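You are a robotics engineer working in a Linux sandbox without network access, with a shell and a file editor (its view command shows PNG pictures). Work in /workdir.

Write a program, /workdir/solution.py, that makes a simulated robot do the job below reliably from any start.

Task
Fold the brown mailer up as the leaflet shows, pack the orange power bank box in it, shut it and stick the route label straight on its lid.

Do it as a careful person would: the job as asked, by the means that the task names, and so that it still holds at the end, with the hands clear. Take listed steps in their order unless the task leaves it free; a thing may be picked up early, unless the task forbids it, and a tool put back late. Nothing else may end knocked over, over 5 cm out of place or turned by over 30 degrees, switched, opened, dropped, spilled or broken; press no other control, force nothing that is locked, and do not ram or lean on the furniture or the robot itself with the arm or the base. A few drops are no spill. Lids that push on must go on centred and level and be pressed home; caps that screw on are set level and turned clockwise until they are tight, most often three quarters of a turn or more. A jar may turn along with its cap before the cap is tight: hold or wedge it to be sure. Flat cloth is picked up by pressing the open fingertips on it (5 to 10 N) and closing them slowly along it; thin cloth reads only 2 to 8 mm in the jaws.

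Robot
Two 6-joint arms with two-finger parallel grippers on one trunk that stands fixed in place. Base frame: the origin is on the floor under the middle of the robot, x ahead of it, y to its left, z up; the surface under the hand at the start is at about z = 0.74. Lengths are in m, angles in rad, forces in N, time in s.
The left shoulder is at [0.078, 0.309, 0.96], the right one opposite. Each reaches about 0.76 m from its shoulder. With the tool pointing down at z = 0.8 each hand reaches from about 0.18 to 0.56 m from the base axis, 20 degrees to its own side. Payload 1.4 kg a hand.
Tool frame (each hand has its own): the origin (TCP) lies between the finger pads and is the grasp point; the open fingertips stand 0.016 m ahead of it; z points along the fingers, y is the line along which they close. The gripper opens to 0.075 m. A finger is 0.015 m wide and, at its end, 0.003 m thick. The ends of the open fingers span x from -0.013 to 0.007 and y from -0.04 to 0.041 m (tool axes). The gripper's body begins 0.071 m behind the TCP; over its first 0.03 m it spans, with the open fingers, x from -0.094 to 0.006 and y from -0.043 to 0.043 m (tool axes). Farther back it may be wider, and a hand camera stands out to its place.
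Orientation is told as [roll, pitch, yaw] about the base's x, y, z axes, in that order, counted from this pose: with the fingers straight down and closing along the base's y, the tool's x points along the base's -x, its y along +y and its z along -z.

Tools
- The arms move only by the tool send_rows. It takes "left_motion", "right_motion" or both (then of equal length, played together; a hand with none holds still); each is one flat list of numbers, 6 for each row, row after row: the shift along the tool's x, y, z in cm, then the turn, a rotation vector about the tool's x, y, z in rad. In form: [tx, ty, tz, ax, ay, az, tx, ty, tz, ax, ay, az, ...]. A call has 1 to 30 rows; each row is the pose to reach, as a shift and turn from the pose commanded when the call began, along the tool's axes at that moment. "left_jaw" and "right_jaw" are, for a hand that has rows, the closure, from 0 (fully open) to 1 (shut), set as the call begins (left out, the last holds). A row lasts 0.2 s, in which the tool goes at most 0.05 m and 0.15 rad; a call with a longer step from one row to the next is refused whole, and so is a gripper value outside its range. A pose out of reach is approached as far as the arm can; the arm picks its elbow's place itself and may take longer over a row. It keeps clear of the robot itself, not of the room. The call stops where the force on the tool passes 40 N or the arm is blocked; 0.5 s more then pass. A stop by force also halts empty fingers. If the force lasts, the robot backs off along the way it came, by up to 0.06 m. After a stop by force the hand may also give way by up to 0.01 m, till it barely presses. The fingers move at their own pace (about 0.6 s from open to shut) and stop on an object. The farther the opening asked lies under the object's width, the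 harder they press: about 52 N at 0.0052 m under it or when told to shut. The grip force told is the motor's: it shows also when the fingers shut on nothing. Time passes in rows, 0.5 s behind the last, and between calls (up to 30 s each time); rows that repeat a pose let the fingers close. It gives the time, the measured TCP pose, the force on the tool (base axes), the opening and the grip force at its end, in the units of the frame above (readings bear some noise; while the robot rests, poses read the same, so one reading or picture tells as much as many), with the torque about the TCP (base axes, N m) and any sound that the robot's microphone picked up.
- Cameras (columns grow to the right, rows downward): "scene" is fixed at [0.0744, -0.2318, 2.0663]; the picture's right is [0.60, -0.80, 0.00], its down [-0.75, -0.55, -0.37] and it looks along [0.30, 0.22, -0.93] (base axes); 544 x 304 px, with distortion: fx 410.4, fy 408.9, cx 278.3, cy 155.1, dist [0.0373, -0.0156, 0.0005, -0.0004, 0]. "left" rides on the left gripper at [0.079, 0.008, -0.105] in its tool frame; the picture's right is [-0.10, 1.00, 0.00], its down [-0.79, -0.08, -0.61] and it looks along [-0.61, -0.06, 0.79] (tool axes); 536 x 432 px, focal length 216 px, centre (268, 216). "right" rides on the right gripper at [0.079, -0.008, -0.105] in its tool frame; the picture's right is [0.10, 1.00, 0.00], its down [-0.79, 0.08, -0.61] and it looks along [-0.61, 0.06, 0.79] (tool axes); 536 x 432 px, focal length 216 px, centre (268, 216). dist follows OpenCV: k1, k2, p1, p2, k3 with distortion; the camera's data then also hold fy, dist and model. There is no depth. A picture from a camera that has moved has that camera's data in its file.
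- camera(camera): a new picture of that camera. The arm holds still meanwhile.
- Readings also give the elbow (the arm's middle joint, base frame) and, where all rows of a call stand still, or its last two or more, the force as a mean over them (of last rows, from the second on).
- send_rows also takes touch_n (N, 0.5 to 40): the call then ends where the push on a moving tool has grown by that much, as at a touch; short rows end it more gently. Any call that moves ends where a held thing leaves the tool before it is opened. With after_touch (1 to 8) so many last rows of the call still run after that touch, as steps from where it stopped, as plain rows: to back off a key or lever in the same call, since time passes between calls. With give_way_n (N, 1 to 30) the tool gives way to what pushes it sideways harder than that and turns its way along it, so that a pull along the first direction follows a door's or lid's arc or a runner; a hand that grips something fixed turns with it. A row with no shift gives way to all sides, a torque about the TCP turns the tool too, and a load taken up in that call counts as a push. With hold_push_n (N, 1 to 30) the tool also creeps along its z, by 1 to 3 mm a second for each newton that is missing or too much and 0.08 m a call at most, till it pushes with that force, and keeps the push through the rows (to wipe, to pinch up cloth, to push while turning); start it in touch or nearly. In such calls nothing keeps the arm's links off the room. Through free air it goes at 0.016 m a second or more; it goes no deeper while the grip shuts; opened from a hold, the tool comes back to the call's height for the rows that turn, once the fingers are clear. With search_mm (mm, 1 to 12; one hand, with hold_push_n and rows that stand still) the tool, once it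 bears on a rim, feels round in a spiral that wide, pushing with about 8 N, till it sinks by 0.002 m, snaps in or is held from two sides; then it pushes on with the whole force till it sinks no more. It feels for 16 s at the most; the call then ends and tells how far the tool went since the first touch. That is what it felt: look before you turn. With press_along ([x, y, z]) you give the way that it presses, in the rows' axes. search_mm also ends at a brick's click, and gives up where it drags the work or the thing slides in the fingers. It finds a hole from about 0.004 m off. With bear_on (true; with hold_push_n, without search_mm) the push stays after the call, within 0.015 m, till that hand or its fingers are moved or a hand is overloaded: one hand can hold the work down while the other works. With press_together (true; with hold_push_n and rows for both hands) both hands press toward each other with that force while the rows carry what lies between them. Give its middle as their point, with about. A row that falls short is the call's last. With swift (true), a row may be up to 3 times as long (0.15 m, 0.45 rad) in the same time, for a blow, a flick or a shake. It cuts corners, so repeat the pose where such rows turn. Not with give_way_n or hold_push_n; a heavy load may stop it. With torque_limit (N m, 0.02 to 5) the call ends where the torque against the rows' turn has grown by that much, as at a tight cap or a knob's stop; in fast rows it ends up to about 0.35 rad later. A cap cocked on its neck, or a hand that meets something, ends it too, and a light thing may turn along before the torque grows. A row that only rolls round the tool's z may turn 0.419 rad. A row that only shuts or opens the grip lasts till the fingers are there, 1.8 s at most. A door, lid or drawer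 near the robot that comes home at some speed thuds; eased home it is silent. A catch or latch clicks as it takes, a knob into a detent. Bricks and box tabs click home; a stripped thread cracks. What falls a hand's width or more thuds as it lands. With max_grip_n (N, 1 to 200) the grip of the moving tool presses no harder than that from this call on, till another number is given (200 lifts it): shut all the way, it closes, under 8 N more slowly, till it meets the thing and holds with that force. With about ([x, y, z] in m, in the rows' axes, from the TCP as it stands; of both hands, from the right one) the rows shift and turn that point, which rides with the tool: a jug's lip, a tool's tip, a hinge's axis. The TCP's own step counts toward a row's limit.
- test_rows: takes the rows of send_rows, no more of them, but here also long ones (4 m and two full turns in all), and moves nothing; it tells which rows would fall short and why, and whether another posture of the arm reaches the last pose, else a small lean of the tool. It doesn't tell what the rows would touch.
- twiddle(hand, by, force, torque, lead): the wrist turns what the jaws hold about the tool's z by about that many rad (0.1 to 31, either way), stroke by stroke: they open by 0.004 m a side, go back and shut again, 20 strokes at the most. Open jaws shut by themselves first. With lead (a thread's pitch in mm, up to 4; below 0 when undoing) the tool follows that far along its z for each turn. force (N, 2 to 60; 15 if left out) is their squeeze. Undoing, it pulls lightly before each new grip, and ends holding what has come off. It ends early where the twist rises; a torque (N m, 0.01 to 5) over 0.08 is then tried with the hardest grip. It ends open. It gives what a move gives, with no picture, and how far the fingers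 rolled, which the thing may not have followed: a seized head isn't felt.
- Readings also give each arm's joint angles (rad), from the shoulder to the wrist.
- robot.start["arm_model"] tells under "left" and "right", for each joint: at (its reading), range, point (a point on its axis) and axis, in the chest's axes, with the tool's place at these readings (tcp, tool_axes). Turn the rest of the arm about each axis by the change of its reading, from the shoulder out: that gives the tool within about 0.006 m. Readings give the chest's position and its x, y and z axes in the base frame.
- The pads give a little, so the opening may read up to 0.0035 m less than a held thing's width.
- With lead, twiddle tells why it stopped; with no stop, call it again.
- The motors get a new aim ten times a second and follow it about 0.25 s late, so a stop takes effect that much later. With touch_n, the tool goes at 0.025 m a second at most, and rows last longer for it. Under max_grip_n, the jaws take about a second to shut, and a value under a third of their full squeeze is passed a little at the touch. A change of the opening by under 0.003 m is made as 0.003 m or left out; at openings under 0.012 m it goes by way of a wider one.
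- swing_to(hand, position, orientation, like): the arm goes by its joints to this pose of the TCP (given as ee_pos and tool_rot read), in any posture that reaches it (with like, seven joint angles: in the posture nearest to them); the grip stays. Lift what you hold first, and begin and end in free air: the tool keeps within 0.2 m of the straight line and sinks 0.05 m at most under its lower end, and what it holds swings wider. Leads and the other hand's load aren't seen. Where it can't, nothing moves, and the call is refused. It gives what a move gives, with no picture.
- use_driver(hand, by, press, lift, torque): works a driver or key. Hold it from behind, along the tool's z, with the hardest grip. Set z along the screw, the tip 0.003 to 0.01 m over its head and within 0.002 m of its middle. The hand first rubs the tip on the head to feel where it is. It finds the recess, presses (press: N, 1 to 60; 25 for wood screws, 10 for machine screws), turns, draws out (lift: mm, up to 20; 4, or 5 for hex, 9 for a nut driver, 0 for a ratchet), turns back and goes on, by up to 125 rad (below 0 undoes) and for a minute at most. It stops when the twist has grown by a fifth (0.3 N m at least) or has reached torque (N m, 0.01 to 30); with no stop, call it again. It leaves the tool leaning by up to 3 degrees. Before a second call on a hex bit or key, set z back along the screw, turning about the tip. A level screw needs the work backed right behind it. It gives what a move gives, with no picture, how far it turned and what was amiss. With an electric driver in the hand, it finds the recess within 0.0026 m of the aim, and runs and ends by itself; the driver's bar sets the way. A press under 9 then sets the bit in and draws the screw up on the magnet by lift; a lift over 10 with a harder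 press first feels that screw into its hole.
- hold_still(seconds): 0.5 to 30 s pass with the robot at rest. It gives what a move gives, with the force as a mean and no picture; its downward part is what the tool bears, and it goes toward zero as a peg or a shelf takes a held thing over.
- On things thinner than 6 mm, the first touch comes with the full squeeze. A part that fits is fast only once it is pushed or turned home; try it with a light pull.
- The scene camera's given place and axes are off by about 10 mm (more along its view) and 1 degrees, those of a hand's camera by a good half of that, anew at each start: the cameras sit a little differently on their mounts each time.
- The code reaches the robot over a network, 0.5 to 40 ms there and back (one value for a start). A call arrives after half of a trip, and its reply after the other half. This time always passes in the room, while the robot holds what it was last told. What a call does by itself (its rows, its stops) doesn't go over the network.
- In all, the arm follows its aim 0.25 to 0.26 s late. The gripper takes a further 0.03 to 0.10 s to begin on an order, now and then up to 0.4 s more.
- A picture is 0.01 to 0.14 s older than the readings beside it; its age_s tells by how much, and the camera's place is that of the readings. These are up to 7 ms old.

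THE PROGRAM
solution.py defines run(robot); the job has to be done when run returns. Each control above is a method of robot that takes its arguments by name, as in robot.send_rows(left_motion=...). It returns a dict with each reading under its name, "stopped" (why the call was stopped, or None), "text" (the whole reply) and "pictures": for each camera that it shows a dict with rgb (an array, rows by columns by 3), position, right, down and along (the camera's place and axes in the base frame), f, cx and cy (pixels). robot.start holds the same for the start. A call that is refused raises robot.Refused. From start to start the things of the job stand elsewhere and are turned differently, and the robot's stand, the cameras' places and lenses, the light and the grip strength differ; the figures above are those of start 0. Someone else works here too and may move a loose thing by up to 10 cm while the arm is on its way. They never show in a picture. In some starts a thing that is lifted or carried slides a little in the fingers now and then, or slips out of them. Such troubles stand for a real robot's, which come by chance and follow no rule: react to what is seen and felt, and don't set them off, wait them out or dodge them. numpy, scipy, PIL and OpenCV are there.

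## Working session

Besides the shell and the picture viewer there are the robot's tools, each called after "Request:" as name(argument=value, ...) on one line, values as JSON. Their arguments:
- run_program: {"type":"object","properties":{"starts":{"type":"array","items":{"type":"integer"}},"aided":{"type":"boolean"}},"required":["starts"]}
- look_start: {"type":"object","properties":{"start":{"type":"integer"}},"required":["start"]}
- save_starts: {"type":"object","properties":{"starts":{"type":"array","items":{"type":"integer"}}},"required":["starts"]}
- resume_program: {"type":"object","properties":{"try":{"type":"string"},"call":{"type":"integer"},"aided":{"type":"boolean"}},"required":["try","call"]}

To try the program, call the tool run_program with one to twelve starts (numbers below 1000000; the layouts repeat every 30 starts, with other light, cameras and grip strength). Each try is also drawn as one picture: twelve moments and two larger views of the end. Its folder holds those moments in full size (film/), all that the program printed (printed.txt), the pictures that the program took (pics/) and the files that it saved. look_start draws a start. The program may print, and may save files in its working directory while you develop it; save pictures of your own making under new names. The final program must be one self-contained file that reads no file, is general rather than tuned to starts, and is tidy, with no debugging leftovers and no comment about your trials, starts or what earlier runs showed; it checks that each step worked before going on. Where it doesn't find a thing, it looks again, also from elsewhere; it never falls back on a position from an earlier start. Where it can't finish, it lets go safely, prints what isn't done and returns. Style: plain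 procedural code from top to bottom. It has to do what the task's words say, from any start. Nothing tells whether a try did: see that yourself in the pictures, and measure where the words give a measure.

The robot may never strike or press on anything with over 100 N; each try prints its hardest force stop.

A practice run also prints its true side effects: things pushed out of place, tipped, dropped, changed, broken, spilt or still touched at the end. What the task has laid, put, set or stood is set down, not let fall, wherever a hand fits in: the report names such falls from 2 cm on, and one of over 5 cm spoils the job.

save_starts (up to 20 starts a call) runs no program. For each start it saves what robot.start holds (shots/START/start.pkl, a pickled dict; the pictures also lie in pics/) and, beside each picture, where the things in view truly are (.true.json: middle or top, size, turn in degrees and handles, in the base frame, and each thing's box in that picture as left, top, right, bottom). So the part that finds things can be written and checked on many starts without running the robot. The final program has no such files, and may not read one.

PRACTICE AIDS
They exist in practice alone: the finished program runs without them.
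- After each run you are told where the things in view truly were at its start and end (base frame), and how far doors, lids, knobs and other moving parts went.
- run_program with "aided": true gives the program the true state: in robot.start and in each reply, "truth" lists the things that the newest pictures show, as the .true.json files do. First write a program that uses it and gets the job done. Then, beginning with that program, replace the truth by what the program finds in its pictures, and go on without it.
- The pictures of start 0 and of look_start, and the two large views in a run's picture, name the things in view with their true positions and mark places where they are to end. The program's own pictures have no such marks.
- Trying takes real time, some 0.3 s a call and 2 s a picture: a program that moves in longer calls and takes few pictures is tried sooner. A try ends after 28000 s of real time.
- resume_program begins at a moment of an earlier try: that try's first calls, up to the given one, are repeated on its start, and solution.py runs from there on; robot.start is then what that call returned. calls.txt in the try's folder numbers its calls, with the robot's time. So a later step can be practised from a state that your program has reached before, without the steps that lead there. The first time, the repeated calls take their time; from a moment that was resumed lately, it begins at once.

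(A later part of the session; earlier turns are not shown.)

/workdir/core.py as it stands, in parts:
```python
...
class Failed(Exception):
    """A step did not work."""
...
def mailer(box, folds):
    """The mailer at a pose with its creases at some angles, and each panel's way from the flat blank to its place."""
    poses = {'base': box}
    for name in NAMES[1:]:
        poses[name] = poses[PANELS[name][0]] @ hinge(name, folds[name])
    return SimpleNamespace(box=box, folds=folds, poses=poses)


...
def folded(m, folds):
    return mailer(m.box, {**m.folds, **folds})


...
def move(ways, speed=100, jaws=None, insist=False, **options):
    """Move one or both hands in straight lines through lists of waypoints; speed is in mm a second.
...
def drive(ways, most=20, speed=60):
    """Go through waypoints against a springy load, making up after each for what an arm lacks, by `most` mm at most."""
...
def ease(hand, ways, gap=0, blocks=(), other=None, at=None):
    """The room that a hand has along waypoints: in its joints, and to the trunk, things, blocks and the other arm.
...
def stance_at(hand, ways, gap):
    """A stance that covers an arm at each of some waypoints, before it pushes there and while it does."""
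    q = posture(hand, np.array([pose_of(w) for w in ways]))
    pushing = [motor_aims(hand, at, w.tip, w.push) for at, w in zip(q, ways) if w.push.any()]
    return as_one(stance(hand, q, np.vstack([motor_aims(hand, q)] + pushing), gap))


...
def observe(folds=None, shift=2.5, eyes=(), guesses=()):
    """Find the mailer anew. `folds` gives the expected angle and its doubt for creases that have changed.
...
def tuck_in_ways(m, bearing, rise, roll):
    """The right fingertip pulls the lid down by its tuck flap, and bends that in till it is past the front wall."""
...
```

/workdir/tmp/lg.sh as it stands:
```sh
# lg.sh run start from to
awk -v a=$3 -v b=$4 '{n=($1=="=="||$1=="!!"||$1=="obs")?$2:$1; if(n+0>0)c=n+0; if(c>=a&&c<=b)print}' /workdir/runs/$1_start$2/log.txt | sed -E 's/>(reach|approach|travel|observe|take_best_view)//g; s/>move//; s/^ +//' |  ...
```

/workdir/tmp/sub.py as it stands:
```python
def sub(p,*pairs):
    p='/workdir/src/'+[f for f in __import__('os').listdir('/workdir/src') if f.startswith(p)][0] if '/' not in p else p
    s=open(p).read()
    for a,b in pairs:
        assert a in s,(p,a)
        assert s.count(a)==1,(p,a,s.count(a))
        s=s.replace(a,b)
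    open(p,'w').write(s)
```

```bash
cd /workdir && cat src/a_geometry.py
```

```text
"""Fold the mailer, pack the power bank in it, shut it and stick the label on its lid.

Lengths are in mm and forces in N. Joint angles are in rad, all other angles in degrees.
"""
import collections
import functools
import itertools
import re
from types import SimpleNamespace

import cv2
import numpy as np
from scipy.ndimage import map_coordinates
from scipy.optimize import least_squares
from scipy.sparse import csr_matrix
from scipy.sparse.csgraph import dijkstra
from scipy.spatial.transform import Rotation

HANDS = ('left', 'right')
OTHER = {'left': 'right', 'right': 'left'}
TABLE = 740.0
X, Y, Z = np.eye(3)

# What the program knows about the robot and the room; run() fills it in.
S = SimpleNamespace()


class Failed(Exception):
    """A step did not work."""


# ---------------------------------------------------------------- geometry

def cos(degrees):
    return np.cos(np.radians(degrees))


def sin(degrees):
    return np.sin(np.radians(degrees))


def tan(degrees):
    return np.tan(np.radians(degrees))


def unit(v):
    return np.asarray(v, float) / np.linalg.norm(v, axis=-1, keepdims=True)


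def wrap(degrees, period=360):
    return (degrees + period / 2) % period - period / 2


def from_rotvec(v):
    return Rotation.from_rotvec(v).as_matrix()


def to_rotvec(R):
    return Rotation.from_matrix(R).as_rotvec()


def spin(axis, radians):
    """Rotation matrices about a unit axis, for one angle or many."""
    K = np.array([[0, -axis[2], axis[1]], [axis[2], 0, -axis[0]], [-axis[1], axis[0], 0]])
    a = np.asarray(radians, float)[..., None, None]
    return np.eye(3) + np.sin(a) * K + (1 - np.cos(a)) * (K @ K)


def turn(axis, degrees):
    return spin(axis, np.radians(degrees))


def pose(p, R=np.eye(3)):
    p = np.asarray(p, float)
    T = np.zeros(np.broadcast_shapes(p.shape[:-1], R.shape[:-2]) + (4, 4))
    T[..., :3, :3], T[..., :3, 3], T[..., 3, 3] = R, p, 1
    return T


def on_table(x, y, yaw):
    return pose(np.stack(np.broadcast_arrays(x, y, TABLE), -1), turn(Z, yaw))


def yaw_of(T):
    return np.degrees(np.arctan2(T[1, 0], T[0, 0]))


def inverse(T):
    return np.linalg.inv(T)


def apply(T, points):
    return np.asarray(points, float) @ np.swapaxes(T[..., :3, :3], -1, -2) + (
        T[..., None, :3, 3] if np.ndim(points) > 1 else T[..., :3, 3])


def rotated(R, v):
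    return (R @ v[..., None])[..., 0]


def nudged(T, twist):
    """T shifted and turned about its own origin, along the base axes."""
    return pose(T[:3, 3] + twist[:3], from_rotvec(twist[3:]) @ T[:3, :3])


def difference(A, B):
    """The twist that nudges B into A."""
    return np.r_[A[:3, 3] - B[:3, 3], to_rotvec(A[:3, :3] @ B[:3, :3].T)]


def pointing(fingers, camera_side, roll=0):
    """Tool axes from the way the fingers point and the side that the camera is on, before a roll."""
    z = unit(fingers)
    y = unit(np.cross(z, camera_side))
    y = y * cos(roll) + np.cross(z, y) * sin(roll)
    return np.stack(np.broadcast_arrays(np.cross(y, z), y, z), -1)


def mix(a, b, share):
    return a + (b - a) * share


# ---------------------------------------------------------------- the mailer's shape
# Mailer frame: origin under the middle of its base, x to its right, y toward the lid.
# A name ending in + or - is the panel on the +x or -x side.

CARD = 3.0


def both_sides(half):
    return half + [(-x, y) for x, y in reversed(half) if x]


def list_panels():
    """Each panel: its parent, a point on its crease, the way it points when flat, its outline."""
    panels = {
        'base': (None, (0, 0), (0, 1), both_sides([(88.2, -51.5), (88.2, 51.5)])),
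        'front': ('base', (0, -51.5), (0, -1),
                  both_sides([(0, -100.5), (7.5, -103.5), (11, -111.2), (85, -111.2), (85, -51.5)])),
        'back': ('base', (0, 51.5), (0, 1), both_sides([(85, 51.5), (85, 110.5)])),
        'lid': ('back', (0, 110.5), (0, 1), both_sides([(76.8, 110.5), (76.8, 210.2)])),
        'tuck': ('lid', (0, 210.2), (0, 1),
                 both_sides([(72.3, 210.2), (72.3, 243), (69.5, 253), (61.5, 261), (50, 264.3)])),
    }
    ear = [(85, 54.8), (128, 54.8), (132.3, 59), (132.3, 93.5), (107.5, 108), (85, 108.8)]
    for mark, s in (('+', 1), ('-', -1)):
        for name, parent, crease, outline in (
                ('front ear', 'front', (85, -81.8), [(x, -y) for x, y in reversed(ear)]),
                ('back ear', 'back', (85, 81.8), ear),
                ('outer', 'base', (88.2, 0), [(88.2, -53.3), (147.2, -53.3), (147.2, 53.3), (88.2, 53.3)]),
                ('top', 'outer' + mark, (147.2, 0), [(147.2, -49.3), (154, -49.3), (154, 49.3), (147.2, 49.3)]),
                ('inner', 'top' + mark, (154, 0), [(154, -49), (210.8, -46.3), (210.8, -10), (213.8, -8),
                                                   (213.8, 8), (210.8, 10), (210.8, 46.3), (154, 49)]),
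                ('wing', 'lid', (76.8, 171), [(76.8, 112.5), (85, 114.5), (94.5, 118.8), (103, 124.8), (112, 134),
                                              (120, 145), (126.7, 156), (126.7, 186.5), (76.8, 204.2)])):
            panels[name + mark] = (parent, (s * crease[0], crease[1]), (s, 0), [(s * x, y) for x, y in outline[::s]])
    return panels


PANELS = list_panels()
NAMES = list(PANELS)
CREASE = {name: np.array([*panel[1], CARD / 2]) for name, panel in PANELS.items()}
OUTWARD = {name: np.array([*panel[2], 0.0]) for name, panel in PANELS.items()}
CREASE_FRAME = {name: pose(CREASE[name], np.array([out, np.cross(Z, out), Z]).T) for name, out in OUTWARD.items()}
OUTLINE = {name: np.array([(x, y, CARD / 2) for x, y in panel[3]]) for name, panel in PANELS.items()}
MIDDLE = {name: pose((points.min(0) + points.max(0)) / 2) for name, points in OUTLINE.items()}
HALF = {name: (np.ptp(points, axis=0) + CARD * Z) / 2 for name, points in OUTLINE.items()}
FLAT = {name: 0.0 for name in NAMES[1:]}
SIGN = {'+': 1, '-': -1}
OPPOSITE = {'+': '-', '-': '+'}


def mailer(box, folds):
    """The mailer at a pose with its creases at some angles, and each panel's way from the flat blank to its place."""
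    poses = {'base': box}
    for name in NAMES[1:]:
        poses[name] = poses[PANELS[name][0]] @ hinge(name, folds[name])
    return SimpleNamespace(box=box, folds=folds, poses=poses)


@functools.lru_cache(2000)
def hinge(name, degrees):
    R = turn(np.cross(OUTWARD[name], Z), degrees)
    return pose(CREASE[name] - R @ CREASE[name], R)


def folded(m, folds):
    return mailer(m.box, {**m.folds, **folds})


def moved(m, box):
    return mailer(box, m.folds)


def crease_frame(m, name):
    """At a panel's crease: x along the panel when flat, y along the crease, z the way it folds."""
    return m.poses[PANELS[name][0]] @ CREASE_FRAME[name]


def blocks_of(m, *kinds):
    """Thin blocks, each a pose and half sizes, for all panels or those of some kinds."""
    return [(m.poses[name] @ MIDDLE[name], HALF[name]) for name in NAMES if not kinds or name.rstrip('+-') in kinds]


def corners_of(m):
    return np.vstack([apply(m.poses[name], OUTLINE[name]) for name in NAMES])
```

```bash
cd /workdir && for r in "601 613" "625 637" "673 685" "528 541"; do bash tmp/lg.sh 097 5 $r 170 | sed 's/pack_and_shut:[0-9]*>//; s/g0\/[0-9]*//g; s/bank(.*//' | grep -v '^obs\|park'; done
```

```text
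== 601 shut_lid at (309,34,-32) t=1035 cpu=123
plan 24 bearing=134 rise=49 roll=33 bearing=-68 rise=46 roll=94
603 shut_lid l(-31,72,105)e(0,1,-0) 
604 shut_lid r(-14,11,200)e(-2,-0,3) 
608 shut_lid l(-32,70,105)e(-1,1,-0) r(-16,2,184)e(-4,-1,1) 
609 shut_lid>drive l(-32,41,102)e(-0,1,-0) r(-16,-36,148)e(-4,-0,-2) li=14 tu=76
610 shut_lid>drive l(-28,49,99)e(1,2,-0) r(-13,-33,117)e(2,-3,-4) li=7 tu=65 box(-1,-14,4) 
611 shut_lid>drive l(-28,51,91)e(-1,4,-3) r(-10,-19,104)e(7,3,-0) box(-1,-6,2) 
612 shut_lid>drive l(-29,53,90)e(-7,-0,-3) r(-7,-5,102)e(8,3,7) box(-1,-8,2) 
613 shut_lid>drive l(-25,51,93)e(-6,-5,-0) r(-9,0,96)e(5,3,5) box(-0,-2,1)
== 625 shut_lid at (285,-0,-19) t=1075 cpu=125
plan 25 bearing=112 rise=51 roll=33 bearing=-69 rise=45 roll=110
627 shut_lid l(-30,70,106)e(-0,-1,1) 
628 shut_lid r(-15,11,201)e(-3,-2,-0) 
632 shut_lid l(-30,70,107)e(1,-1,2) r(-15,6,186)e(-2,-0,0) 
633 shut_lid>drive l(-33,40,103)e(-2,-0,0) r(-14,-33,148)e(0,0,-3) li=20 tu=81
634 shut_lid>drive l(-27,51,97)e(0,4,-2) r(-15,-34,117)e(-1,-2,-4) li=7 tu=65 box(-2,-13,4) 
635 shut_lid>drive l(-27,52,92)e(-1,2,-3) r(-12,-20,106)e(3,1,3) box(0,-8,2) 
636 shut_lid>drive l(-28,53,90)e(-4,-0,-2) r(-10,-8,101)e(5,3,6) box(-1,-5,1) 
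637 shut_lid>drive l(-25,51,92)e(-3,-4,-0) r(-10,-3,94)e(4,3,3) box(-1,-2,1) 
== 673 shut_lid at (263,-84,6) t=1153 cpu=129
plan -4 bearing=110 rise=70 roll=2 bearing=-55 rise=45 roll=-9
675 shut_lid l(-30,64,109)e(1,-2,2) 
676 shut_lid r(-16,2,198)e(-3,-2,-2) 
680 shut_lid l(-28,62,110)e(3,0,2) r(-15,-13,180)e(-2,-1,-1) 
681 shut_lid>drive l(-30,44,104)e(1,1,1) r(-14,-33,150)e(-1,-1,-1) li=22 tu=75
682 shut_lid>drive l(-31,37,99)e(-0,2,-1) r(-14,-43,123)e(-1,2,2) li=33 tu=90
683 shut_lid>drive l(-33,28,95)e(-2,1,-0) r(-15,-42,106)e(-2,2,2) li=38 tu=101
684 shut_lid>drive l(-34,26,94)e(-3,0,-0) r(-14,-39,97)e(-1,1,2) li=41 tu=110
685 shut_lid>drive l(-33,25,94)e(-2,0,1) r(-9,-35,89)e(4,2,-2) tu=120
== 528 shut_lid at (423,106,-72) t=912 cpu=118
plan 24 bearing=165 rise=50 roll=0 bearing=-52 rise=30 roll=-30
530 shut_lid l(-30,70,106)e(0,-1,0) 
531 shut_lid r(-17,8,204)e(-2,3,5) 
535 shut_lid l(-30,71,105)e(0,-0,-0) r(-12,4,185)e(1,-0,2) 
536 shut_lid>drive l(-28,51,104)e(3,2,1) r(-7,-35,139)e(-4,-6,-13) li=7 box(-2,-5,2) 
537 shut_lid>drive l(-23,51,100)e(2,-0,-1) r(-6,-33,118)e(2,-7,-3) box(-1,-9,3) 
538 shut_lid>drive l(-24,53,93)e(-6,0,-3) r(-8,-13,108)e(5,-3,3) box(-0,-14,3) 
539 shut_lid>drive l(-25,53,93)e(-6,1,-2) r(-10,-5,103)e(7,1,8) 
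540 shut_lid>drive l(-24,55,88)e(-10,2,-7) r(-12,5,103)e(6,5,12) box(-2,-6,2) 
541 shut_lid>drive l(-21,57,93)e(-6,1,-1) r(-12,2,94)e(3,3,4) li=3
```

```bash
cd /workdir && cp -r src tmp/src_0915 && PYTHONPATH=tmp python - <<'E'
from sub import sub
sub('l_',
("""SHUTTING = ((24, 73, 45, 0, 1.5), (36, 86, 44, 0, 2.4), (42, 98, 43, 1, 3.2), (45, 108, 42, 2, 3.9), (46, 115, 42, 2.8, 4.4),
            (47, 115, 42, 2.9, 4.4), (54, 115, 42, 3.3, 4.4), (62, 113, 41, 3.6, 4.3), (70, 108, 28, 3.5, 4))
""","""SHUTTING = ((14, 67, 29, 0, 1), (25, 73, 31, 0, 1.8), (35, 85, 34, 0, 2.7), (42, 98, 37, 1, 3.4), (45, 108, 39, 2, 4),
            (46, 115, 40, 2.8, 4.5), (47, 115, 40, 2.9, 4.5), (54, 115, 40, 3.3, 4.5), (62, 113, 40, 3.6, 4.3), (70, 108, 28, 3.5, 4))
"""),
("""def lid_ways(m,""",'''def heel_room(w, normal):
    """How far the fingers keep from a face that their tips touch, 25 mm behind those."""
    x, y, z = np.moveaxis(normal @ w.R, -1, 0)
    return -25 * z - 20 * np.maximum(x, 0) - 4 * np.abs(y)


def lid_ways(m,'''),
("steps = [(begin, 43, 0, 16)] + [(max(lid, begin), 43, push, 0 if push else 3) for lid, _, _, push, _ in SHUTTING]",
 "steps = [(begin, 43, 0, 16)] + [(max(lid, begin), 43, push, 0 if push else 7 - lid / 9) for lid, _, _, push, _ in SHUTTING]"),
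("steps = [(*begin, 45, 0, 18), (*begin, 45, 0, 1)]","steps = [(*begin, 28, 0, 18), (*begin, 28, 0, 1)]"),
("((m.folds['lid'], m.folds['tuck']), SHUTTING[0][:2], SHUTTING[-2][:2], (90, 90))]","((m.folds['lid'], m.folds['tuck']), SHUTTING[1][:2], SHUTTING[-2][:2], (90, 90))]\n    flap = folded(m, {}).poses['tuck'][:3, 2]"),
("for i, blocks in zip((0, 1, -4, -1), stages)]","for i, blocks in zip((0, 2, -4, -1), stages)]"),
("""        return [ease('right', ways)] + [ease('right', [ways[i]], 0, blocks, stance_at('left', [others[j]], 0))
                                        for i, j, blocks in zip((1, 2, -3), (0, 1, -4), stages)]
""","""        return [ease('right', ways), 3 * heel_room(ways[1], -m.poses['tuck'][:3, 2])] + [
            ease('right', [ways[i]], 0, blocks, stance_at('left', [others[j]], 0))
            for i, j, blocks in zip((1, 3, -3), (0, 2, -4), stages)]
"""),
("\n    flap = folded(m, {}).poses['tuck'][:3, 2]",""),
("rise=(30, 45, 65), roll=(-110, 0, 110))\n    return Simple","rise=(35, 46, 65), roll=(-110, 0, 110))\n    return Simple"),
("""    following = lid_ways(S.mailer, **left)
    S.unsure = {'lid': 75, 'tuck': 75}
    move({'left': following[:1], 'right': tucking[:2]}, 50)
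    drive({'left': following[1:-2], 'right': tucking[2:-1]}, 14, 40)
""","""    S.arm['right'].busy = True
    following, before = lid_ways(S.mailer, **left), S.mailer.folds
    S.unsure = {'lid': 25, 'tuck': 75}
    move({'left': following[:1], 'right': tucking[:2]}, 50)
    drive({'left': following[1:4], 'right': tucking[2:5]}, 14, 40)
    observe({'lid': (32, 7), 'tuck': (88, 8)}, guesses=[before])
    if S.mailer.folds['lid'] < 19:
        raise Failed('the lid has not followed')
    following, tucking = lid_ways(S.mailer, **left), tuck_in_ways(S.mailer, **right)
    S.unsure = {'lid': 75, 'tuck': 75}
    drive({'left': following[4:-2], 'right': tucking[5:-1]}, 14, 40)
"""),
("""    S.arm['left'].busy = False
    S.mailer = folded(S.mailer, sprung""","""    S.arm['left'].busy = S.arm['right'].busy = False
    S.mailer = folded(S.mailer, sprung"""),
("""    observe({'lid': (72, 18), 'tuck': (75, 14)}, 8)
    if S.mailer.folds['lid'] > 80:
        S.fixed |= {'lid': 90.5, 'tuck': 88, 'wing+': 90, 'wing-': 90}
""","""    observe({'lid': (72, 18), 'tuck': (75, 14)}, 8, guesses=[before])
    S.unsure = {}
    if S.mailer.folds['lid'] < 80:
        raise Failed('the lid has not stayed shut')
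    S.fixed |= {'lid': 90.5, 'tuck': 88, 'wing+': 90, 'wing-': 90}
"""))
E
cat src/j_sides.py
```

```text
# ---------------------------------------------------------------- the ears and the side walls
# The mailer lies with its front to the robot. Each hand folds the side nearer to it while the other holds the mailer.

WORKER = {'-': 'left', '+': 'right'}
FRONT_HOLD = dict(along=50, side=1, lean=-30)


def hold_way(m, mark, lifted=False):
    """The hand that holds the mailer while a side is folded; lifted, it lets a fingertip in under that side's flap."""
    if mark == '-':
        lift = moved(m, pose(32 * Z) @ m.box)
        return front_way(lift, **FRONT_HOLD, angle=76) if lifted else front_way(m, **FRONT_HOLD, press=4)
    tilt = pose(-90 * X) @ pose([0, 0, 0], turn(Y, -9)) @ pose(90 * X)
    return side_way(moved(m, m.box @ tilt), '-', press=1) if lifted else side_way(m, '-', press=4)


def holder_stance(m, mark):
    return stance_at(OTHER[WORKER[mark]], [hold_way(m, mark)], 6)


def plan_hold(m, mark):
    ways = [shifted(hold_way(m, mark), 50 * Z), hold_way(m, mark), hold_way(m, mark, True)]
    return SimpleNamespace(room=ease(OTHER[WORKER[mark]], ways, 30)[0])


def hold(mark):
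    holder = OTHER[WORKER[mark]]
    if S.arm[holder].busy:
        return
    if mark == '-':
        seize(holder, FRONT_HOLD)
        S.mailer = folded(S.mailer, {'front': 90})
    else:
        seize_side(holder, '-')
    move({holder: [hold_way(S.mailer, mark)]}, 40)


def ear_ways(m, name, rise_out, rise, lean, roll_out, roll):
    """A shut fingertip sweeps an ear round, from where it stands to well past square."""
    wall, out, begin = name[:-5], SIGN[name[-1]] * X, min(m.folds[name], 30)
    root = apply(m.poses[wall], CREASE[name] - 12 * OUTWARD[wall])

    def toward(angle):
        return m.poses[wall][:3, :3] @ (cos(angle) * out + sin(angle) * Z)

    def axes(share):
        height = mix(rise_out, rise, share)
        fingers = tan(lean * share) * OUTWARD[wall] - cos(height) * out - sin(height) * Z
        return m.box[:3, :3] @ pointing(fingers, Z, mix(roll_out, roll, share))

    return [way(root + far * toward(begin) + behind * toward(begin - 90) + up * Z, axes(0))
            for far, behind, up in ((75, 18, 40), (37, 14, 0))] + [
        way(root + 33 * toward(angle) + 6 * toward(angle - 90), axes(np.clip((angle - 30) / 100, 0, 1)),
            push=toward(angle + 90) * angle / 70) for angle in [(begin + 40) / 2, *np.linspace(40, 153, 6)]]


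def plan_ear(m, name):
    mark, blocks = name[-1], blocks_of(m, 'lid', 'wing', 'tuck', 'back')
    return search(lambda **k: [ease(WORKER[mark], ear_ways(m, name, **k), 0, blocks, holder_stance(m, mark)) + 5], 14,
                  rise_out=(42, 52, 65), rise=(40, 55, 70), lean=(-10, 0, 40), roll_out=(-110, 0, 110), roll=(-110, 0, 110))


def fold_ear(name):
    mark, hand = name[-1], WORKER[name[-1]]
    hold(mark)
    k = agreed(plan_ear(S.mailer, name))
    ways = approach(hand, lambda m: ear_ways(m, name, **k), 0)
    S.unsure = {name: 85, 'front': 85, 'back': S.mailer.folds['back']}
    move({hand: ways[:5]}, 70)
    drive({hand: ways[5:] + ways[-1:]}, 10)
    wait(8)
    move({hand: [ways[7], ways[6], shifted(ways[5]), shifted(ways[5], 45 * SIGN[mark] * S.mailer.box[:3, 0] + 20 * Z)]}, 70)
    observe({name: (80, 30), 'back': (S.mailer.folds['back'] - 5, 7), 'lid': (S.mailer.folds['lid'], 4)}, 3, [hand])


def nudge_ways(m, rise, lean, roll):
    """A shut fingertip reaches in behind the back wall and stands it upright."""
    R = m.box[:3, :3] @ pointing(cos(rise) * X - sin(rise) * Z - tan(lean) * Y, -Y, roll)
    return [way(apply(crease_frame(m, 'back'), along * Y + 44 * ray(angle) + behind * ray(angle - 90)), R,
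                push=-push * m.box[:3, 1]) for along, angle, behind, push in
            ((125, m.folds['back'], 22, 0), (68, m.folds['back'], 18, 0), (68, 92, 5, 3))]


def plan_nudge(m):
    def rooms(**k):
        ways = nudge_ways(m, **k)
        return [ease('left', ways[:2], 0, blocks_of(m)) + 8, ease('left', ways[2:], 0, blocks_of(folded(m, {'back': 92}))) + 8]
    return search(rooms, rise=(8, 20, 50), lean=(-5, 10, 35), roll=(-110, 0, 110))


def nudge_back():
    hold('-')
    ways = reach('left', nudge_ways(S.mailer, **agreed(plan_nudge(S.mailer))), 0)
    S.unsure = {'back': 90, 'lid': S.mailer.folds['lid']}
    move({'left': ways[1:]}, 50)
    wait(2)
    move({'left': ways[1::-1]}, 60)
    observe({'back': (90, 4), 'lid': (S.mailer.folds['lid'], 4)})


def rolled_in(mark):
    return {'outer' + mark: 89.5, 'top' + mark: 81.5, 'inner' + mark: 98}


def curl_of(m, mark):
    return m.folds['top' + mark] + m.folds['inner' + mark]


def observe_roll(mark):
    observe({name: (angle, 15) for name, angle in rolled_in(mark).items()}, 3, [WORKER[mark]], [sprung(rolled_in(mark))])


def roll_ways(m, mark, rise, lean_out, lean):
    """A fingertip gets under a side flap and curls it up; then the fingers open and take the outer wall between them.

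    A flap that has been rolled before, and has sprung out, is taken between them at once.
    """
    side, outer = -SIGN[mark], m.folds['outer' + mark]

    def at(p, angle, share, gap=0, push=(0, 0, 0)):
        return way(p, across(angle, side, -side * mix(lean_out, lean, share)),
                   TIP + side * (gap / 2 + 1.3) * (gap > 0) * Y, push)

    under = [at(59 * ray(a) + 6.8 * ray(a + b / 2) + 33 * ray(a + b) + 4 * ray(a + b - 90), 36, share, 0, ray(a + b + 90) * a / 60)
             for a, b, share in ((15, 5, 0), (30, 15, 0.1), (45, 25, 0.3), (58, 38, 0.5))]
    ways = [at([144, 0, 35], rise, 0), at([138, 0, 4], rise, 0), at([102, 0, 2], 40, 0)] + under
    if curl_of(m, mark) > 70:
        ways = [shifted(at(50 * ray(outer) + 8 * ray(outer - 90), 35, 0.6, 40), back=back) for back in (45, 0)]
    ways += [at(height * ray(a) + 3 * ray(a - 90), angle, share, 40, push) for a, height, angle, share, push in (
        (max(62, outer), 52, 35, 0.6, -X), (max(80, outer), 48, 48, 0.8, -X), (88, 47, 65, 1, -X - Z), (89, 42, 86, 1, -3 * Z))]
    return placed(crease_frame(m, 'outer' + mark), ways)


def fork_way(m, mark, lean, height, gap, press=0):
    """Astride a side wall, the outer finger against it."""
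    side = -SIGN[mark]
    fork = way(2 * X + height * Z, across(90, side, -side * lean), TIP + side * gap / 2 * Y, -press * Z)
    return placed(crease_frame(m, 'outer' + mark), [fork])[0]


def plan_roll(m, mark):
    def rooms(**k):
        ways, around = roll_ways(m, mark, **k), (blocks_of(m, 'lid', 'wing', 'tuck'), holder_stance(m, mark))
        return [ease(WORKER[mark], ways[:-4], 0, *around) + 4,
                ease(WORKER[mark], ways[-4:] + [fork_way(m, mark, k['lean'], 28, 28)], 30, *around) + 5,
                ease(WORKER[mark], [fork_way(m, mark, k['lean'], 13, 10, 16)], 10) + 8]
    return search(rooms, 5, rise=(40, 40, 65), lean_out=(-20, 0, 35), lean=(28, 35, 40))


def note_locked(mark):
    """A tab that has clicked into its slot keeps its side, and by the ears the front and back walls, square."""
    S.fixed |= {'front': 90, 'back': 90, 'front ear' + mark: 89.5, 'back ear' + mark: 89.5} | rolled_in(mark)
    S.mailer = folded(S.mailer, S.fixed)


def seat_tab(hand, mark, lean):
    """Squeeze the doubled wall lightly and slide down it, which drags the tab into its slot."""
    move({hand: [fork_way(S.mailer, mark, lean, 20, 11)]}, 30)
    set_jaws(hand, 0, 5)
    wait(1)
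    for height, press in ((14, 10), (13, 16)):
        if not S.clicks:
            move({hand: [fork_way(S.mailer, mark, lean, height, 10, press)]}, 20)
            wait(1)
    move({hand: [fork_way(S.mailer, mark, lean, 14, 10, 3)]}, 20)
    set_jaws(hand, 15, 200)


def get_under_flap(mark, k):
    """One hand tips the mailer so that the other's fingertip can slip in under a side flap."""
    hand, holder = WORKER[mark], OTHER[WORKER[mark]]
    ways = reach(hand, roll_ways(S.mailer, mark, **k), 0)
    move({hand: ways[1:2]}, 60)
    settle(hand)
    move({holder: [hold_way(S.mailer, mark, True)]}, 50)
    move({hand: ways[2:3]}, 60)
    move({holder: [shifted(hold_way(S.mailer, mark), 4 * Z), hold_way(S.mailer, mark)]}, 50)
    observe({'outer' + mark: (S.mailer.folds['outer' + mark] + 4, 4), 'inner' + mark: (S.mailer.folds['inner' + mark], 4)}, 4)
    return roll_ways(S.mailer, mark, **k)[3:]


def roll_side(mark):
    """Stand the outer wall up and roll the inner wall in over the ears, till its tab clicks into the slot."""
    hand = WORKER[mark]
    hold(mark)
    k = agreed(plan_roll(S.mailer, mark))
    if curl_of(S.mailer, mark) > 70:
        observe_roll(mark)
        ways = approach(hand, lambda m: roll_ways(m, mark, **k), 40)
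    else:
        ways = get_under_flap(mark, k)
    S.unsure, lean = rolled_in(mark), k['lean']
    move({hand: ways[:-4]}, 60)
    move({hand: ways[-4:-3]}, 60, {hand: 40}, max_grip_n=200)
    move({hand: ways[-3:]}, 50)
    move({hand: [fork_way(S.mailer, mark, lean, 28, 30, 3)]}, 30, {hand: 32})
    check_arrival(hand, 22)
    drive({hand: [fork_way(S.mailer, mark, lean, 18, 30, 2)] * 2}, 10)
    wait(6)
    move({hand: [fork_way(S.mailer, mark, lean, 19, 13)] * 3}, 30, {hand: 14}, insist=True, max_grip_n=22)
    wait(0.5)
    for _ in range(3):
        if not S.clicks:
            seat_tab(hand, mark, lean)
    let_go(hand, 26, 65)
    if S.clicks:
        note_locked(mark)
    observe_roll(mark)


def top_ways(m, mark, rise, lean, side):
    R = pointing(tan(lean) * Y - SIGN[mark] * cos(rise) * X - sin(rise) * Z, side * X)
    return placed(m.box, [way([SIGN[mark] * 84.5, -8, height], R, push=-press * Z) for height, press in ((90, 0), (61, 0), (62, 12))])


def press_side(mark):
    """Press on top of a side wall whose tab sits in the slot but has not clicked."""
    hand = WORKER[mark]
    k = agreed(search(lambda **k: [ease(hand, top_ways(S.mailer, mark, **k), 30, blocks_of(S.mailer), stance_now(OTHER[hand]))],
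                      rise=(70, 90, 100), lean=(-5, 0, 15), side=[1, -1]))
    ways = approach(hand, lambda m: top_ways(m, mark, **k), 30)
    move({hand: ways}, 40)
    wait(1)
    move({hand: ways[1::-1]})


def station_for_side(mark):
    m = folded(S.mailer, {'front': 90})
    eared = {'front ear' + mark: 90, 'back ear' + mark: 90}
    planners = [lambda m: plan_hold(m, mark), lambda m: plan_roll(folded(m, eared), mark)]
    planners += [functools.partial(plan_ear, name=name) for name in eared if m.folds[name] < 65]
    if mark == '-':
        planners.append(lambda m: plan_nudge(folded(m, {**eared, 'back': 80})))
    return station(m, np.array([410, 20, -85] if mark == '-' else [410, 120, -92]), planners)


def carry_by_side(goal):
    hold('+')
    here = np.array([*S.mailer.box[:2, 3], yaw_of(S.mailer.box)])
    there = np.array([*goal[:2, 3], here[2] + wrap(yaw_of(goal) - here[2])])
    carry('left', hold_way(S.mailer, '+'), on_table(*np.linspace(here, there, 5).T), 4)
    observe(shift=6)


def work_on_side(mark):
    folds = S.mailer.folds
    if folds['outer' + mark] > 80 and curl_of(S.mailer, mark) > 160:
        if S.clicks:
            return note_locked(mark)
        if S.last_step != press_side:
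            return attempt(press_side, mark)
    S.clicks = 0
    if not S.arm[OTHER[WORKER[mark]]].busy:
        goal = station_for_side(mark)
        if goal is not S.mailer.box:
            return attempt(carry_by_front if mark == '-' else carry_by_side, goal)
    for name in ('front ear' + mark, 'back ear' + mark):
        if folds[name] < 65:
            return attempt(fold_ear, name)
    if mark == '-' and folds['back'] < 88 and S.last_step not in (nudge_back, roll_side):
        return attempt(nudge_back)
    attempt(roll_side, mark)
```

```bash
cd /workdir && grep '^==\|^!!' runs/097_start38/log.txt | awk '$2>=330' | cut -c1-140; bash tmp/lg.sh 097 38 395 500 175 | sed 's/fold_sides:[0-9]*>//; s/bank(.*//'
```

```text
== 332 let_go right 30 55 at (498,79,-74) t=602 cpu=70
== 335 carry_by_side (450,160,-122) at (498,79,-74) t=605 cpu=76
== 346 fold_ear front ear+ at (448,152,-121) t=626 cpu=77
== 362 fold_ear back ear+ at (447,159,-126) t=654 cpu=78
== 379 roll_side + at (453,169,-123) t=686 cpu=79
!! 379 roll_side went wrong: there is no room for the hand
== 389 carry_by_side (410,220,-72) at (455,165,-123) t=702 cpu=82
== 399 roll_side + at (410,214,-74) t=716 cpu=83
== 452 roll_side + at (409,213,-74) t=791 cpu=85
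== 508 roll_side + at (410,205,-75) t=866 cpu=88
!! 545 roll_side went wrong: stopped in row 2 (right hand): the arm was blocked; the commanded pose is now the measured one
== 559 roll_side + at (406,198,-77) t=941 cpu=91
== 619 fold_ear back ear+ at (408,192,-78) t=1026 cpu=93
== 636 roll_side + at (408,194,-78) t=1058 cpu=95
!! 670 roll_side went wrong: stopped in row 2 (right hand): the arm was blocked; the commanded pose is now the measured one
== 684 roll_side + at (402,187,-80) t=1130 cpu=98
!! 734 roll_side went wrong: stopped in row 2 (right hand): the arm was blocked; the commanded pose is now the measured one
== 749 roll_side + at (399,186,-81) t=1231 cpu=104
!! 801 roll_side went wrong: stopped in row 2 (right hand): the arm was blocked; the commanded pose is now the measured one
== 816 carry_by_side (450,160,-112) at (392,182,-83) t=1339 cpu=108
== 826 roll_side + at (449,162,-111) t=1352 cpu=108
!! 832 roll_side went wrong: stopped in row 4 (right hand): the force on the tool passed its limit at 42 N (the readings are from after the 
== 845 roll_side + at (451,165,-109) t=1382 cpu=109
!! 858 roll_side went wrong: stopped in row 4 (right hand): the force on the tool passed its limit at 40 N (the readings are from after the 
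== 871 carry_by_side (410,220,-82) at (454,167,-108) t=1421 cpu=112
== 881 roll_side + at (412,212,-84) t=1434 cpu=113
!! 924 roll_side went wrong: stopped in row 2 (right hand): the arm was blocked; the commanded pose is now the measured one
== 939 roll_side + at (412,207,-84) t=1524 cpu=115
!! 972 roll_side went wrong: the arm fell short of a pose
== 986 roll_side + at (412,204,-84) t=1603 cpu=118
!! 1029 roll_side went wrong: the arm fell short of a pose
!! 1043 Not done: a side wall is not rolled in
395 carry_by_side>hold>seize_side>grasp>wait 
396 carry_by_side>hold l(-84,-2,26)e(1,-1,2)g9/34 
397 carry_by_side>carry l(-86,1,27)e(3,-5,3)g9/34 box(-13,-65,50)
obs 399 sl err(-1,2,-0) fe+61/76
== 399 roll_side + at (410,214,-74) t=716 cpu=83
plan 12 rise=50 lean_out=3 lean=40
400 roll_side>get_under_flap r(229,1,33)e(0,3,-3)g0/40 
401 roll_side>get_under_flap r(226,-1,6)e(-1,-1,0)g0/41 
402 roll_side>get_under_flap>settle r(225,3,5)e(2,1,-1)g0/40 
403 roll_side>get_under_flap>settle r(226,-1,1)e(-0,1,-5)g0/40 box(-1,2,0)
404 roll_side>get_under_flap l(-89,-1,26)e(-1,2,1)g9/34 tilt8
405 roll_side>get_under_flap r(195,5,2)e(1,-3,-1)g0/40 box(-2,-3,-1) tilt8
406 roll_side>get_under_flap l(-85,-0,27)e(-2,-1,3)g9/34 ou+=8 to+=5 in+=5 box(3,-2,0)
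obs 409 slr err(-1,1,0) fe+61/76 to+5/0
410 roll_side r(114,-4,90)e(-7,4,-1)g0/40 fr=88 ou+=-1 to+=35 in+=-1
411 roll_side r(98,-4,63)e(-7,3,0)g40/0 
412 roll_side r(68,-3,36)e(-5,-0,-9)g40/0 fe+=58
413 roll_side r(79,1,24)e(0,-5,-6)g32/0 fe+=40
414 roll_side>drive r(79,2,20)e(2,-4,1)g32/0 fe+=35 be+=71
415 roll_side>drive r(80,2,20)e(2,-6,0)g32/2 
416 roll_side>wait fe+=34
417 roll_side r(76,6,21)e(3,7,0)g13/0 fe+=48
418 roll_side>wait 
419 roll_side>seat_tab r(82,5,22)e(2,3,0)g13/0 fe+=44
420 roll_side>seat_tab>set_jaws r(84,4,21)e(2,-0,-0)g0/24 fe+=48
421 roll_side>seat_tab>wait 
422 roll_side>seat_tab r(87,-1,13)e(-1,-4,-3)g0/24 L3:12 fe+=8
423 roll_side>seat_tab>wait 
424 roll_side>seat_tab r(86,-2,13)e(-3,-3,-1)g0/24 L3:14 
425 roll_side>seat_tab>wait 
426 roll_side>seat_tab r(87,-1,10)e(-2,-4,-5)g0/24 fe+=15
427 roll_side>seat_tab>set_jaws r(87,-1,10)e(-2,-4,-5)g15/0 
428 roll_side>seat_tab r(86,2,16)e(0,-2,-6)g15/1 fe+=28
429 roll_side>seat_tab>set_jaws r(85,2,22)e(3,-1,0)g0/8 be+=74
430 roll_side>seat_tab>wait 
431 roll_side>seat_tab r(87,-4,13)e(-3,-4,-2)g0/8 L3:11 fr=86 fe+=6
432 roll_side>seat_tab>wait 
433 roll_side>seat_tab r(88,-4,13)e(-2,-4,-1)g0/8 L3:14 
434 roll_side>seat_tab>wait 
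435 roll_side>seat_tab r(91,-4,8)e(-2,-8,-7)g0/9 fe+=8
436 roll_side>seat_tab>set_jaws r(91,-4,8)e(-2,-8,-8)g15/0 
437 roll_side>seat_tab r(86,2,21)e(3,-1,-0)g15/0 fr=87 fe+=26
438 roll_side>seat_tab>set_jaws r(88,4,22)e(6,-3,0)g0/10 
439 roll_side>seat_tab>wait 
440 roll_side>seat_tab r(92,-2,12)e(1,-8,-3)g0/10 L3:12 fe+=6
441 roll_side>seat_tab>wait 
442 roll_side>seat_tab r(89,-2,13)e(-0,-6,-1)g0/10 L3:16 
443 roll_side>seat_tab>wait 
444 roll_side>seat_tab r(89,-6,9)e(-3,-6,-7)g0/10 fe+=9
445 roll_side>seat_tab>set_jaws r(89,-4,10)e(-2,-6,-5)g15/0 fe+=12
446 roll_side>let_go r(86,2,15)e(3,-2,-1)g15/1 fe+=25 be+=71
447 roll_side>let_go>set_jaws r(85,3,18)e(5,0,2)g26/1 be+=66
448 roll_side>let_go r(79,-43,64)e(-1,4,-1)g26/0 
449 roll_side_roll r(89,-8,101)e(0,-1,-1)g26/0 
obs 452 slr err(-0,1,0) fe+26/76 be+66/73 ou+0/38 to+35/19 in+-1/28?
== 452 roll_side + at (409,213,-74) t=791 cpu=85
plan 12 rise=48 lean_out=9 lean=40
453 roll_side>get_under_flap r(233,3,33)e(2,-0,-3)g0/39 
454 roll_side>get_under_flap r(227,-0,5)e(-1,-2,-0)g0/40 
455 roll_side>get_under_flap>settle r(226,1,4)e(0,-0,-2)g0/39 
456 roll_side>get_under_flap>settle r(225,4,6)e(3,1,0)g0/40 
457 roll_side>get_under_flap l(-88,-2,25)e(-2,2,1)g9/34 box(-2,3,1) tilt7
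458 roll_side>get_under_flap r(195,-1,2)e(0,-4,-1)g0/39 tilt8
459 roll_side>get_under_flap l(-84,0,27)e(1,-8,3)g9/35 box(9,-4,-1)
fit 401 [0.0, 0.0, 0.04]
obs 465 slrslr err(-0,2,-1) fe+26/76 be+66/71 ou+0/9 to+35/8 in+-1/11
466 roll_side r(117,-5,88)e(-6,3,-3)g0/39 
467 roll_side r(99,-4,63)e(-5,2,-1)g40/0 
468 roll_side r(73,-9,28)e(-9,-5,-17)g40/0 fe+=22
469 roll_side r(80,-6,16)e(-6,-7,-13)g32/0 fe+=15
470 roll_side>drive r(80,-4,12)e(-3,-6,-8)g32/0 fe+=10
471 roll_side>drive r(78,-2,12)e(-2,-4,-8)g32/0 fe+=13
472 roll_side>wait 
473 roll_side r(77,5,30)e(2,8,9)g16/0 fe+=26
474 roll_side>wait 
475 roll_side>seat_tab r(81,4,25)e(2,4,4)g13/0 
476 roll_side>seat_tab>set_jaws r(83,1,22)e(-0,1,0)g0/0 
477 roll_side>seat_tab>wait 
478 roll_side>seat_tab r(86,-1,12)e(-1,-1,-4)g0/0 L3:10 fe+=7
479 roll_side>seat_tab>wait 
480 roll_side>seat_tab r(86,-3,11)e(-3,-2,-3)g0/0 L3:14 
481 roll_side>seat_tab>wait 
482 roll_side>seat_tab r(89,-3,8)e(-2,-4,-7)g0/0 fe+=9
483 roll_side>seat_tab>set_jaws r(88,-3,8)e(-3,-4,-7)g15/0 
484 roll_side>seat_tab r(85,5,24)e(4,0,2)g15/0 fe+=26
485 roll_side>seat_tab>set_jaws r(87,9,26)e(8,-0,5)g0/9 
486 roll_side>seat_tab>wait 
487 roll_side>seat_tab r(89,-3,12)e(-2,-5,-3)g0/9 L3:11 fe+=6
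488 roll_side>seat_tab>wait 
489 roll_side>seat_tab r(90,-3,13)e(-3,-6,-2)g0/8 L3:15 
490 roll_side>seat_tab>wait 
491 roll_side>seat_tab r(90,-2,11)e(-2,-5,-5)g0/8 fe+=16
492 roll_side>seat_tab>set_jaws r(88,-0,13)e(-0,-3,-2)g15/0 fe+=25
493 roll_side>seat_tab r(89,5,19)e(5,-4,-3)g15/0 
494 roll_side>seat_tab>set_jaws r(86,9,26)e(9,1,4)g0/10 
495 roll_side>seat_tab>wait 
496 roll_side>seat_tab r(94,-3,10)e(-1,-10,-5)g0/10 L3:11 fr=85 fe+=5
497 roll_side>seat_tab>wait 
498 roll_side>seat_tab r(93,-4,11)e(-2,-9,-3)g0/10 L3:15 
499 roll_side>seat_tab>wait 
500 roll_side>seat_tab r(95,-3,8)e(0,-10,-7)g0/10 fr=87 fe+=10
```

```bash
cd /workdir && bash tmp/lg.sh 097 38 328 394 175 | sed 's/fold_sides:[0-9]*>//; s/bank(.*//' | grep -v 'wait $' ; cat tmp/pv.py | head -20
```

```text
328 roll_side>let_go>set_jaws l(-85,3,16)e(1,1,1)g26/0 
329 roll_side>let_go l(-79,-31,73)e(6,-4,5)g26/0 
obs 332 slr err(-1,0,-0) 
== 332 let_go right 30 55 at (498,79,-74) t=602 cpu=70
333 let_go r(52,-52,41)e(2,-5,3)g3/26 box(-7,0,0)
334 let_go>set_jaws r(50,-51,43)e(2,-2,5)g30/0 
335 let_go r(74,-50,87)e(2,1,2)g30/0 
== 335 carry_by_side (450,160,-122) at (498,79,-74) t=605 cpu=76
336 carry_by_side>hold>seize_side>make_room>park r(477,-450,236)e(-4,1,2)g30/0 
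337 carry_by_side>hold>seize_side l(-76,-0,82)e(1,-3,2)g36/0 
obs 339 sl err(0,0,0) 
340 carry_by_side>hold>seize_side l(-81,-5,25)e(-4,-6,1)g36/0 
341 carry_by_side>hold>seize_side>grasp>set_jaws l(-86,-4,24)e(-2,-8,0)g9/32 box(8,-1,-1)
343 carry_by_side>hold l(-84,-2,26)e(-0,-9,2)g9/32 
344 carry_by_side>carry l(-86,-4,26)e(-4,-6,2)g9/32 box(-85,-29,-47)
obs 346 sl err(-1,-0,1) 
== 346 fold_ear front ear+ at (448,152,-121) t=626 cpu=77
plan 23 rise_out=59 rise=55 lean=-4 roll_out=110 roll=68
347 fold_ear r(159,-76,63)e(-6,4,3)g0/39 
obs 350 slr err(-1,-1,-0) 
351 fold_ear r(109,-27,16)e(-3,-2,-4)g0/40 fe+=55
352 fold_ear>drive r(96,-21,16)e(-2,-1,-4)g0/40 fe+=79
353 fold_ear>drive r(82,-22,18)e(-3,1,-2)g0/41 fe+=104
354 fold_ear>drive r(71,-22,18)e(-3,-0,-2)g0/40 fe+=127
355 fold_ear>drive r(68,-20,18)e(0,-6,-2)g0/40 box(-4,-5,-3)
356 fold_ear>drive r(69,-21,16)e(-1,-7,-4)g0/40 
357 fold_ear>wait fe+=129
358 fold_ear r(145,-4,37)e(-0,-0,-2)g0/40 fe+=76
359 fold_ear r(135,-5,80)e(-4,-3,-5)g0/40 
obs 362 slr err(-1,0,0) 
== 362 fold_ear back ear+ at (447,159,-126) t=654 cpu=78
plan 18 rise_out=42 rise=55 lean=0 roll_out=81 roll=110
363 fold_ear r(125,117,59)e(-2,-0,-1)g0/40 
obs 366 slr err(-1,0,-0) 
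367 fold_ear r(114,31,29)e(9,-2,9)g0/40 be+=48 to-=83 in-=98 box(-15,-2,1)
368 fold_ear>drive r(101,22,28)e(8,1,9)g0/40 be+=71
369 fold_ear>drive r(90,22,23)e(7,-1,3)g0/40 be+=89
370 fold_ear>drive r(82,23,20)e(1,-2,0)g0/40 fe+=88 be+=103
371 fold_ear>drive r(75,29,18)e(-3,-3,-2)g0/40 fe+=77 be+=120
372 fold_ear>drive r(76,29,17)e(-1,-5,-3)g0/40 be+=122
373 fold_ear>wait be+=126
374 fold_ear r(150,11,37)e(1,1,-3)g0/40 fe+=61 be+=74
375 fold_ear r(128,-9,155)e(-11,-2,-4)g0/40 L5:26 
376 fold_ear r(119,-0,159)e(1,1,1)g0/40 
obs 379 slr err(1,-1,-0) fe+61/76
== 379 roll_side + at (453,169,-123) t=686 cpu=79
plan -142 rise=40 lean_out=0 lean=35
!! 379 roll_side went wrong: there is no room for the hand
380 with_both_hands>back_off r(119,0,160)e(2,1,2)g0/40 tu=-1
381 with_both_hands>back_off>set_jaws r(119,0,160)e(2,1,2)g0/40 
382 with_both_hands>back_off l(-84,-6,25)e(4,6,1)g9/32 box(2,5,-0)
383 with_both_hands>back_off>set_jaws l(-85,-4,26)e(5,5,2)g29/0 
384 with_both_hands>back_off l(-80,-23,77)e(9,-3,4)g29/0 
obs 387 slr err(-0,-1,1) fe+61/76
388 with_both_hands>park l(-139,-399,233)e(3,2,-1)g29/0 
389 with_both_hands>park r(693,160,233)e(1,0,-1)g0/40 
== 389 carry_by_side (410,220,-72) at (455,165,-123) t=702 cpu=82
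390 carry_by_side>hold>seize_side l(-83,-4,83)e(-3,-1,3)g36/0 
obs 392 sl err(-1,-1,1) fe+61/76
393 carry_by_side>hold>seize_side l(-86,-5,25)e(-2,1,1)g36/0 
394 carry_by_side>hold>seize_side>grasp>set_jaws l(-85,-3,25)e(-0,0,1)g9/34 
"""pv.py run call... : pictures of a run"""
import sys,pickle,cv2,numpy as np
from PIL import Image,ImageDraw
P=pickle.load(open(f'/workdir/runs/{sys.argv[1]}/pics.pkl','rb'))['pics']; W=[]
for n in map(int,sys.argv[2:]):
    p=min(P,key=lambda p:abs(p['n']-n)); im=Image.fromarray(cv2.imdecode(p['picture']['rgb'],1))
    if p['camera']=='scene':
        T=p['T']; c=np.array(p['truth']['brown mailer']['centre'])*1e3; l=(c-T[:3,3])@T[:3,:3]; u=(l[:2]/l[2]*p['picture']['f']+[p['picture']['cx'],p['picture']['cy']]).astype(int)
        im=im.crop((u[0]-89,u[1]-72,u[0]+89,u[1]+72)).resize((536,432),Image.BICUBIC)
    else: im=im.rotate(180)
    ImageDraw.Draw(im).text((3,3),f"{p['n']} {p['camera']}",fill=(255,255,0)); W.append(im)
c=min(3,len(W)); O=Image.new('RGB',(536*c,432*((len(W)+c-1)//c)))
for i,a in enumerate(W): O.paste(a,(i%c*536,i//c*432))
O.save('/workdir/tmp/a.png')
```

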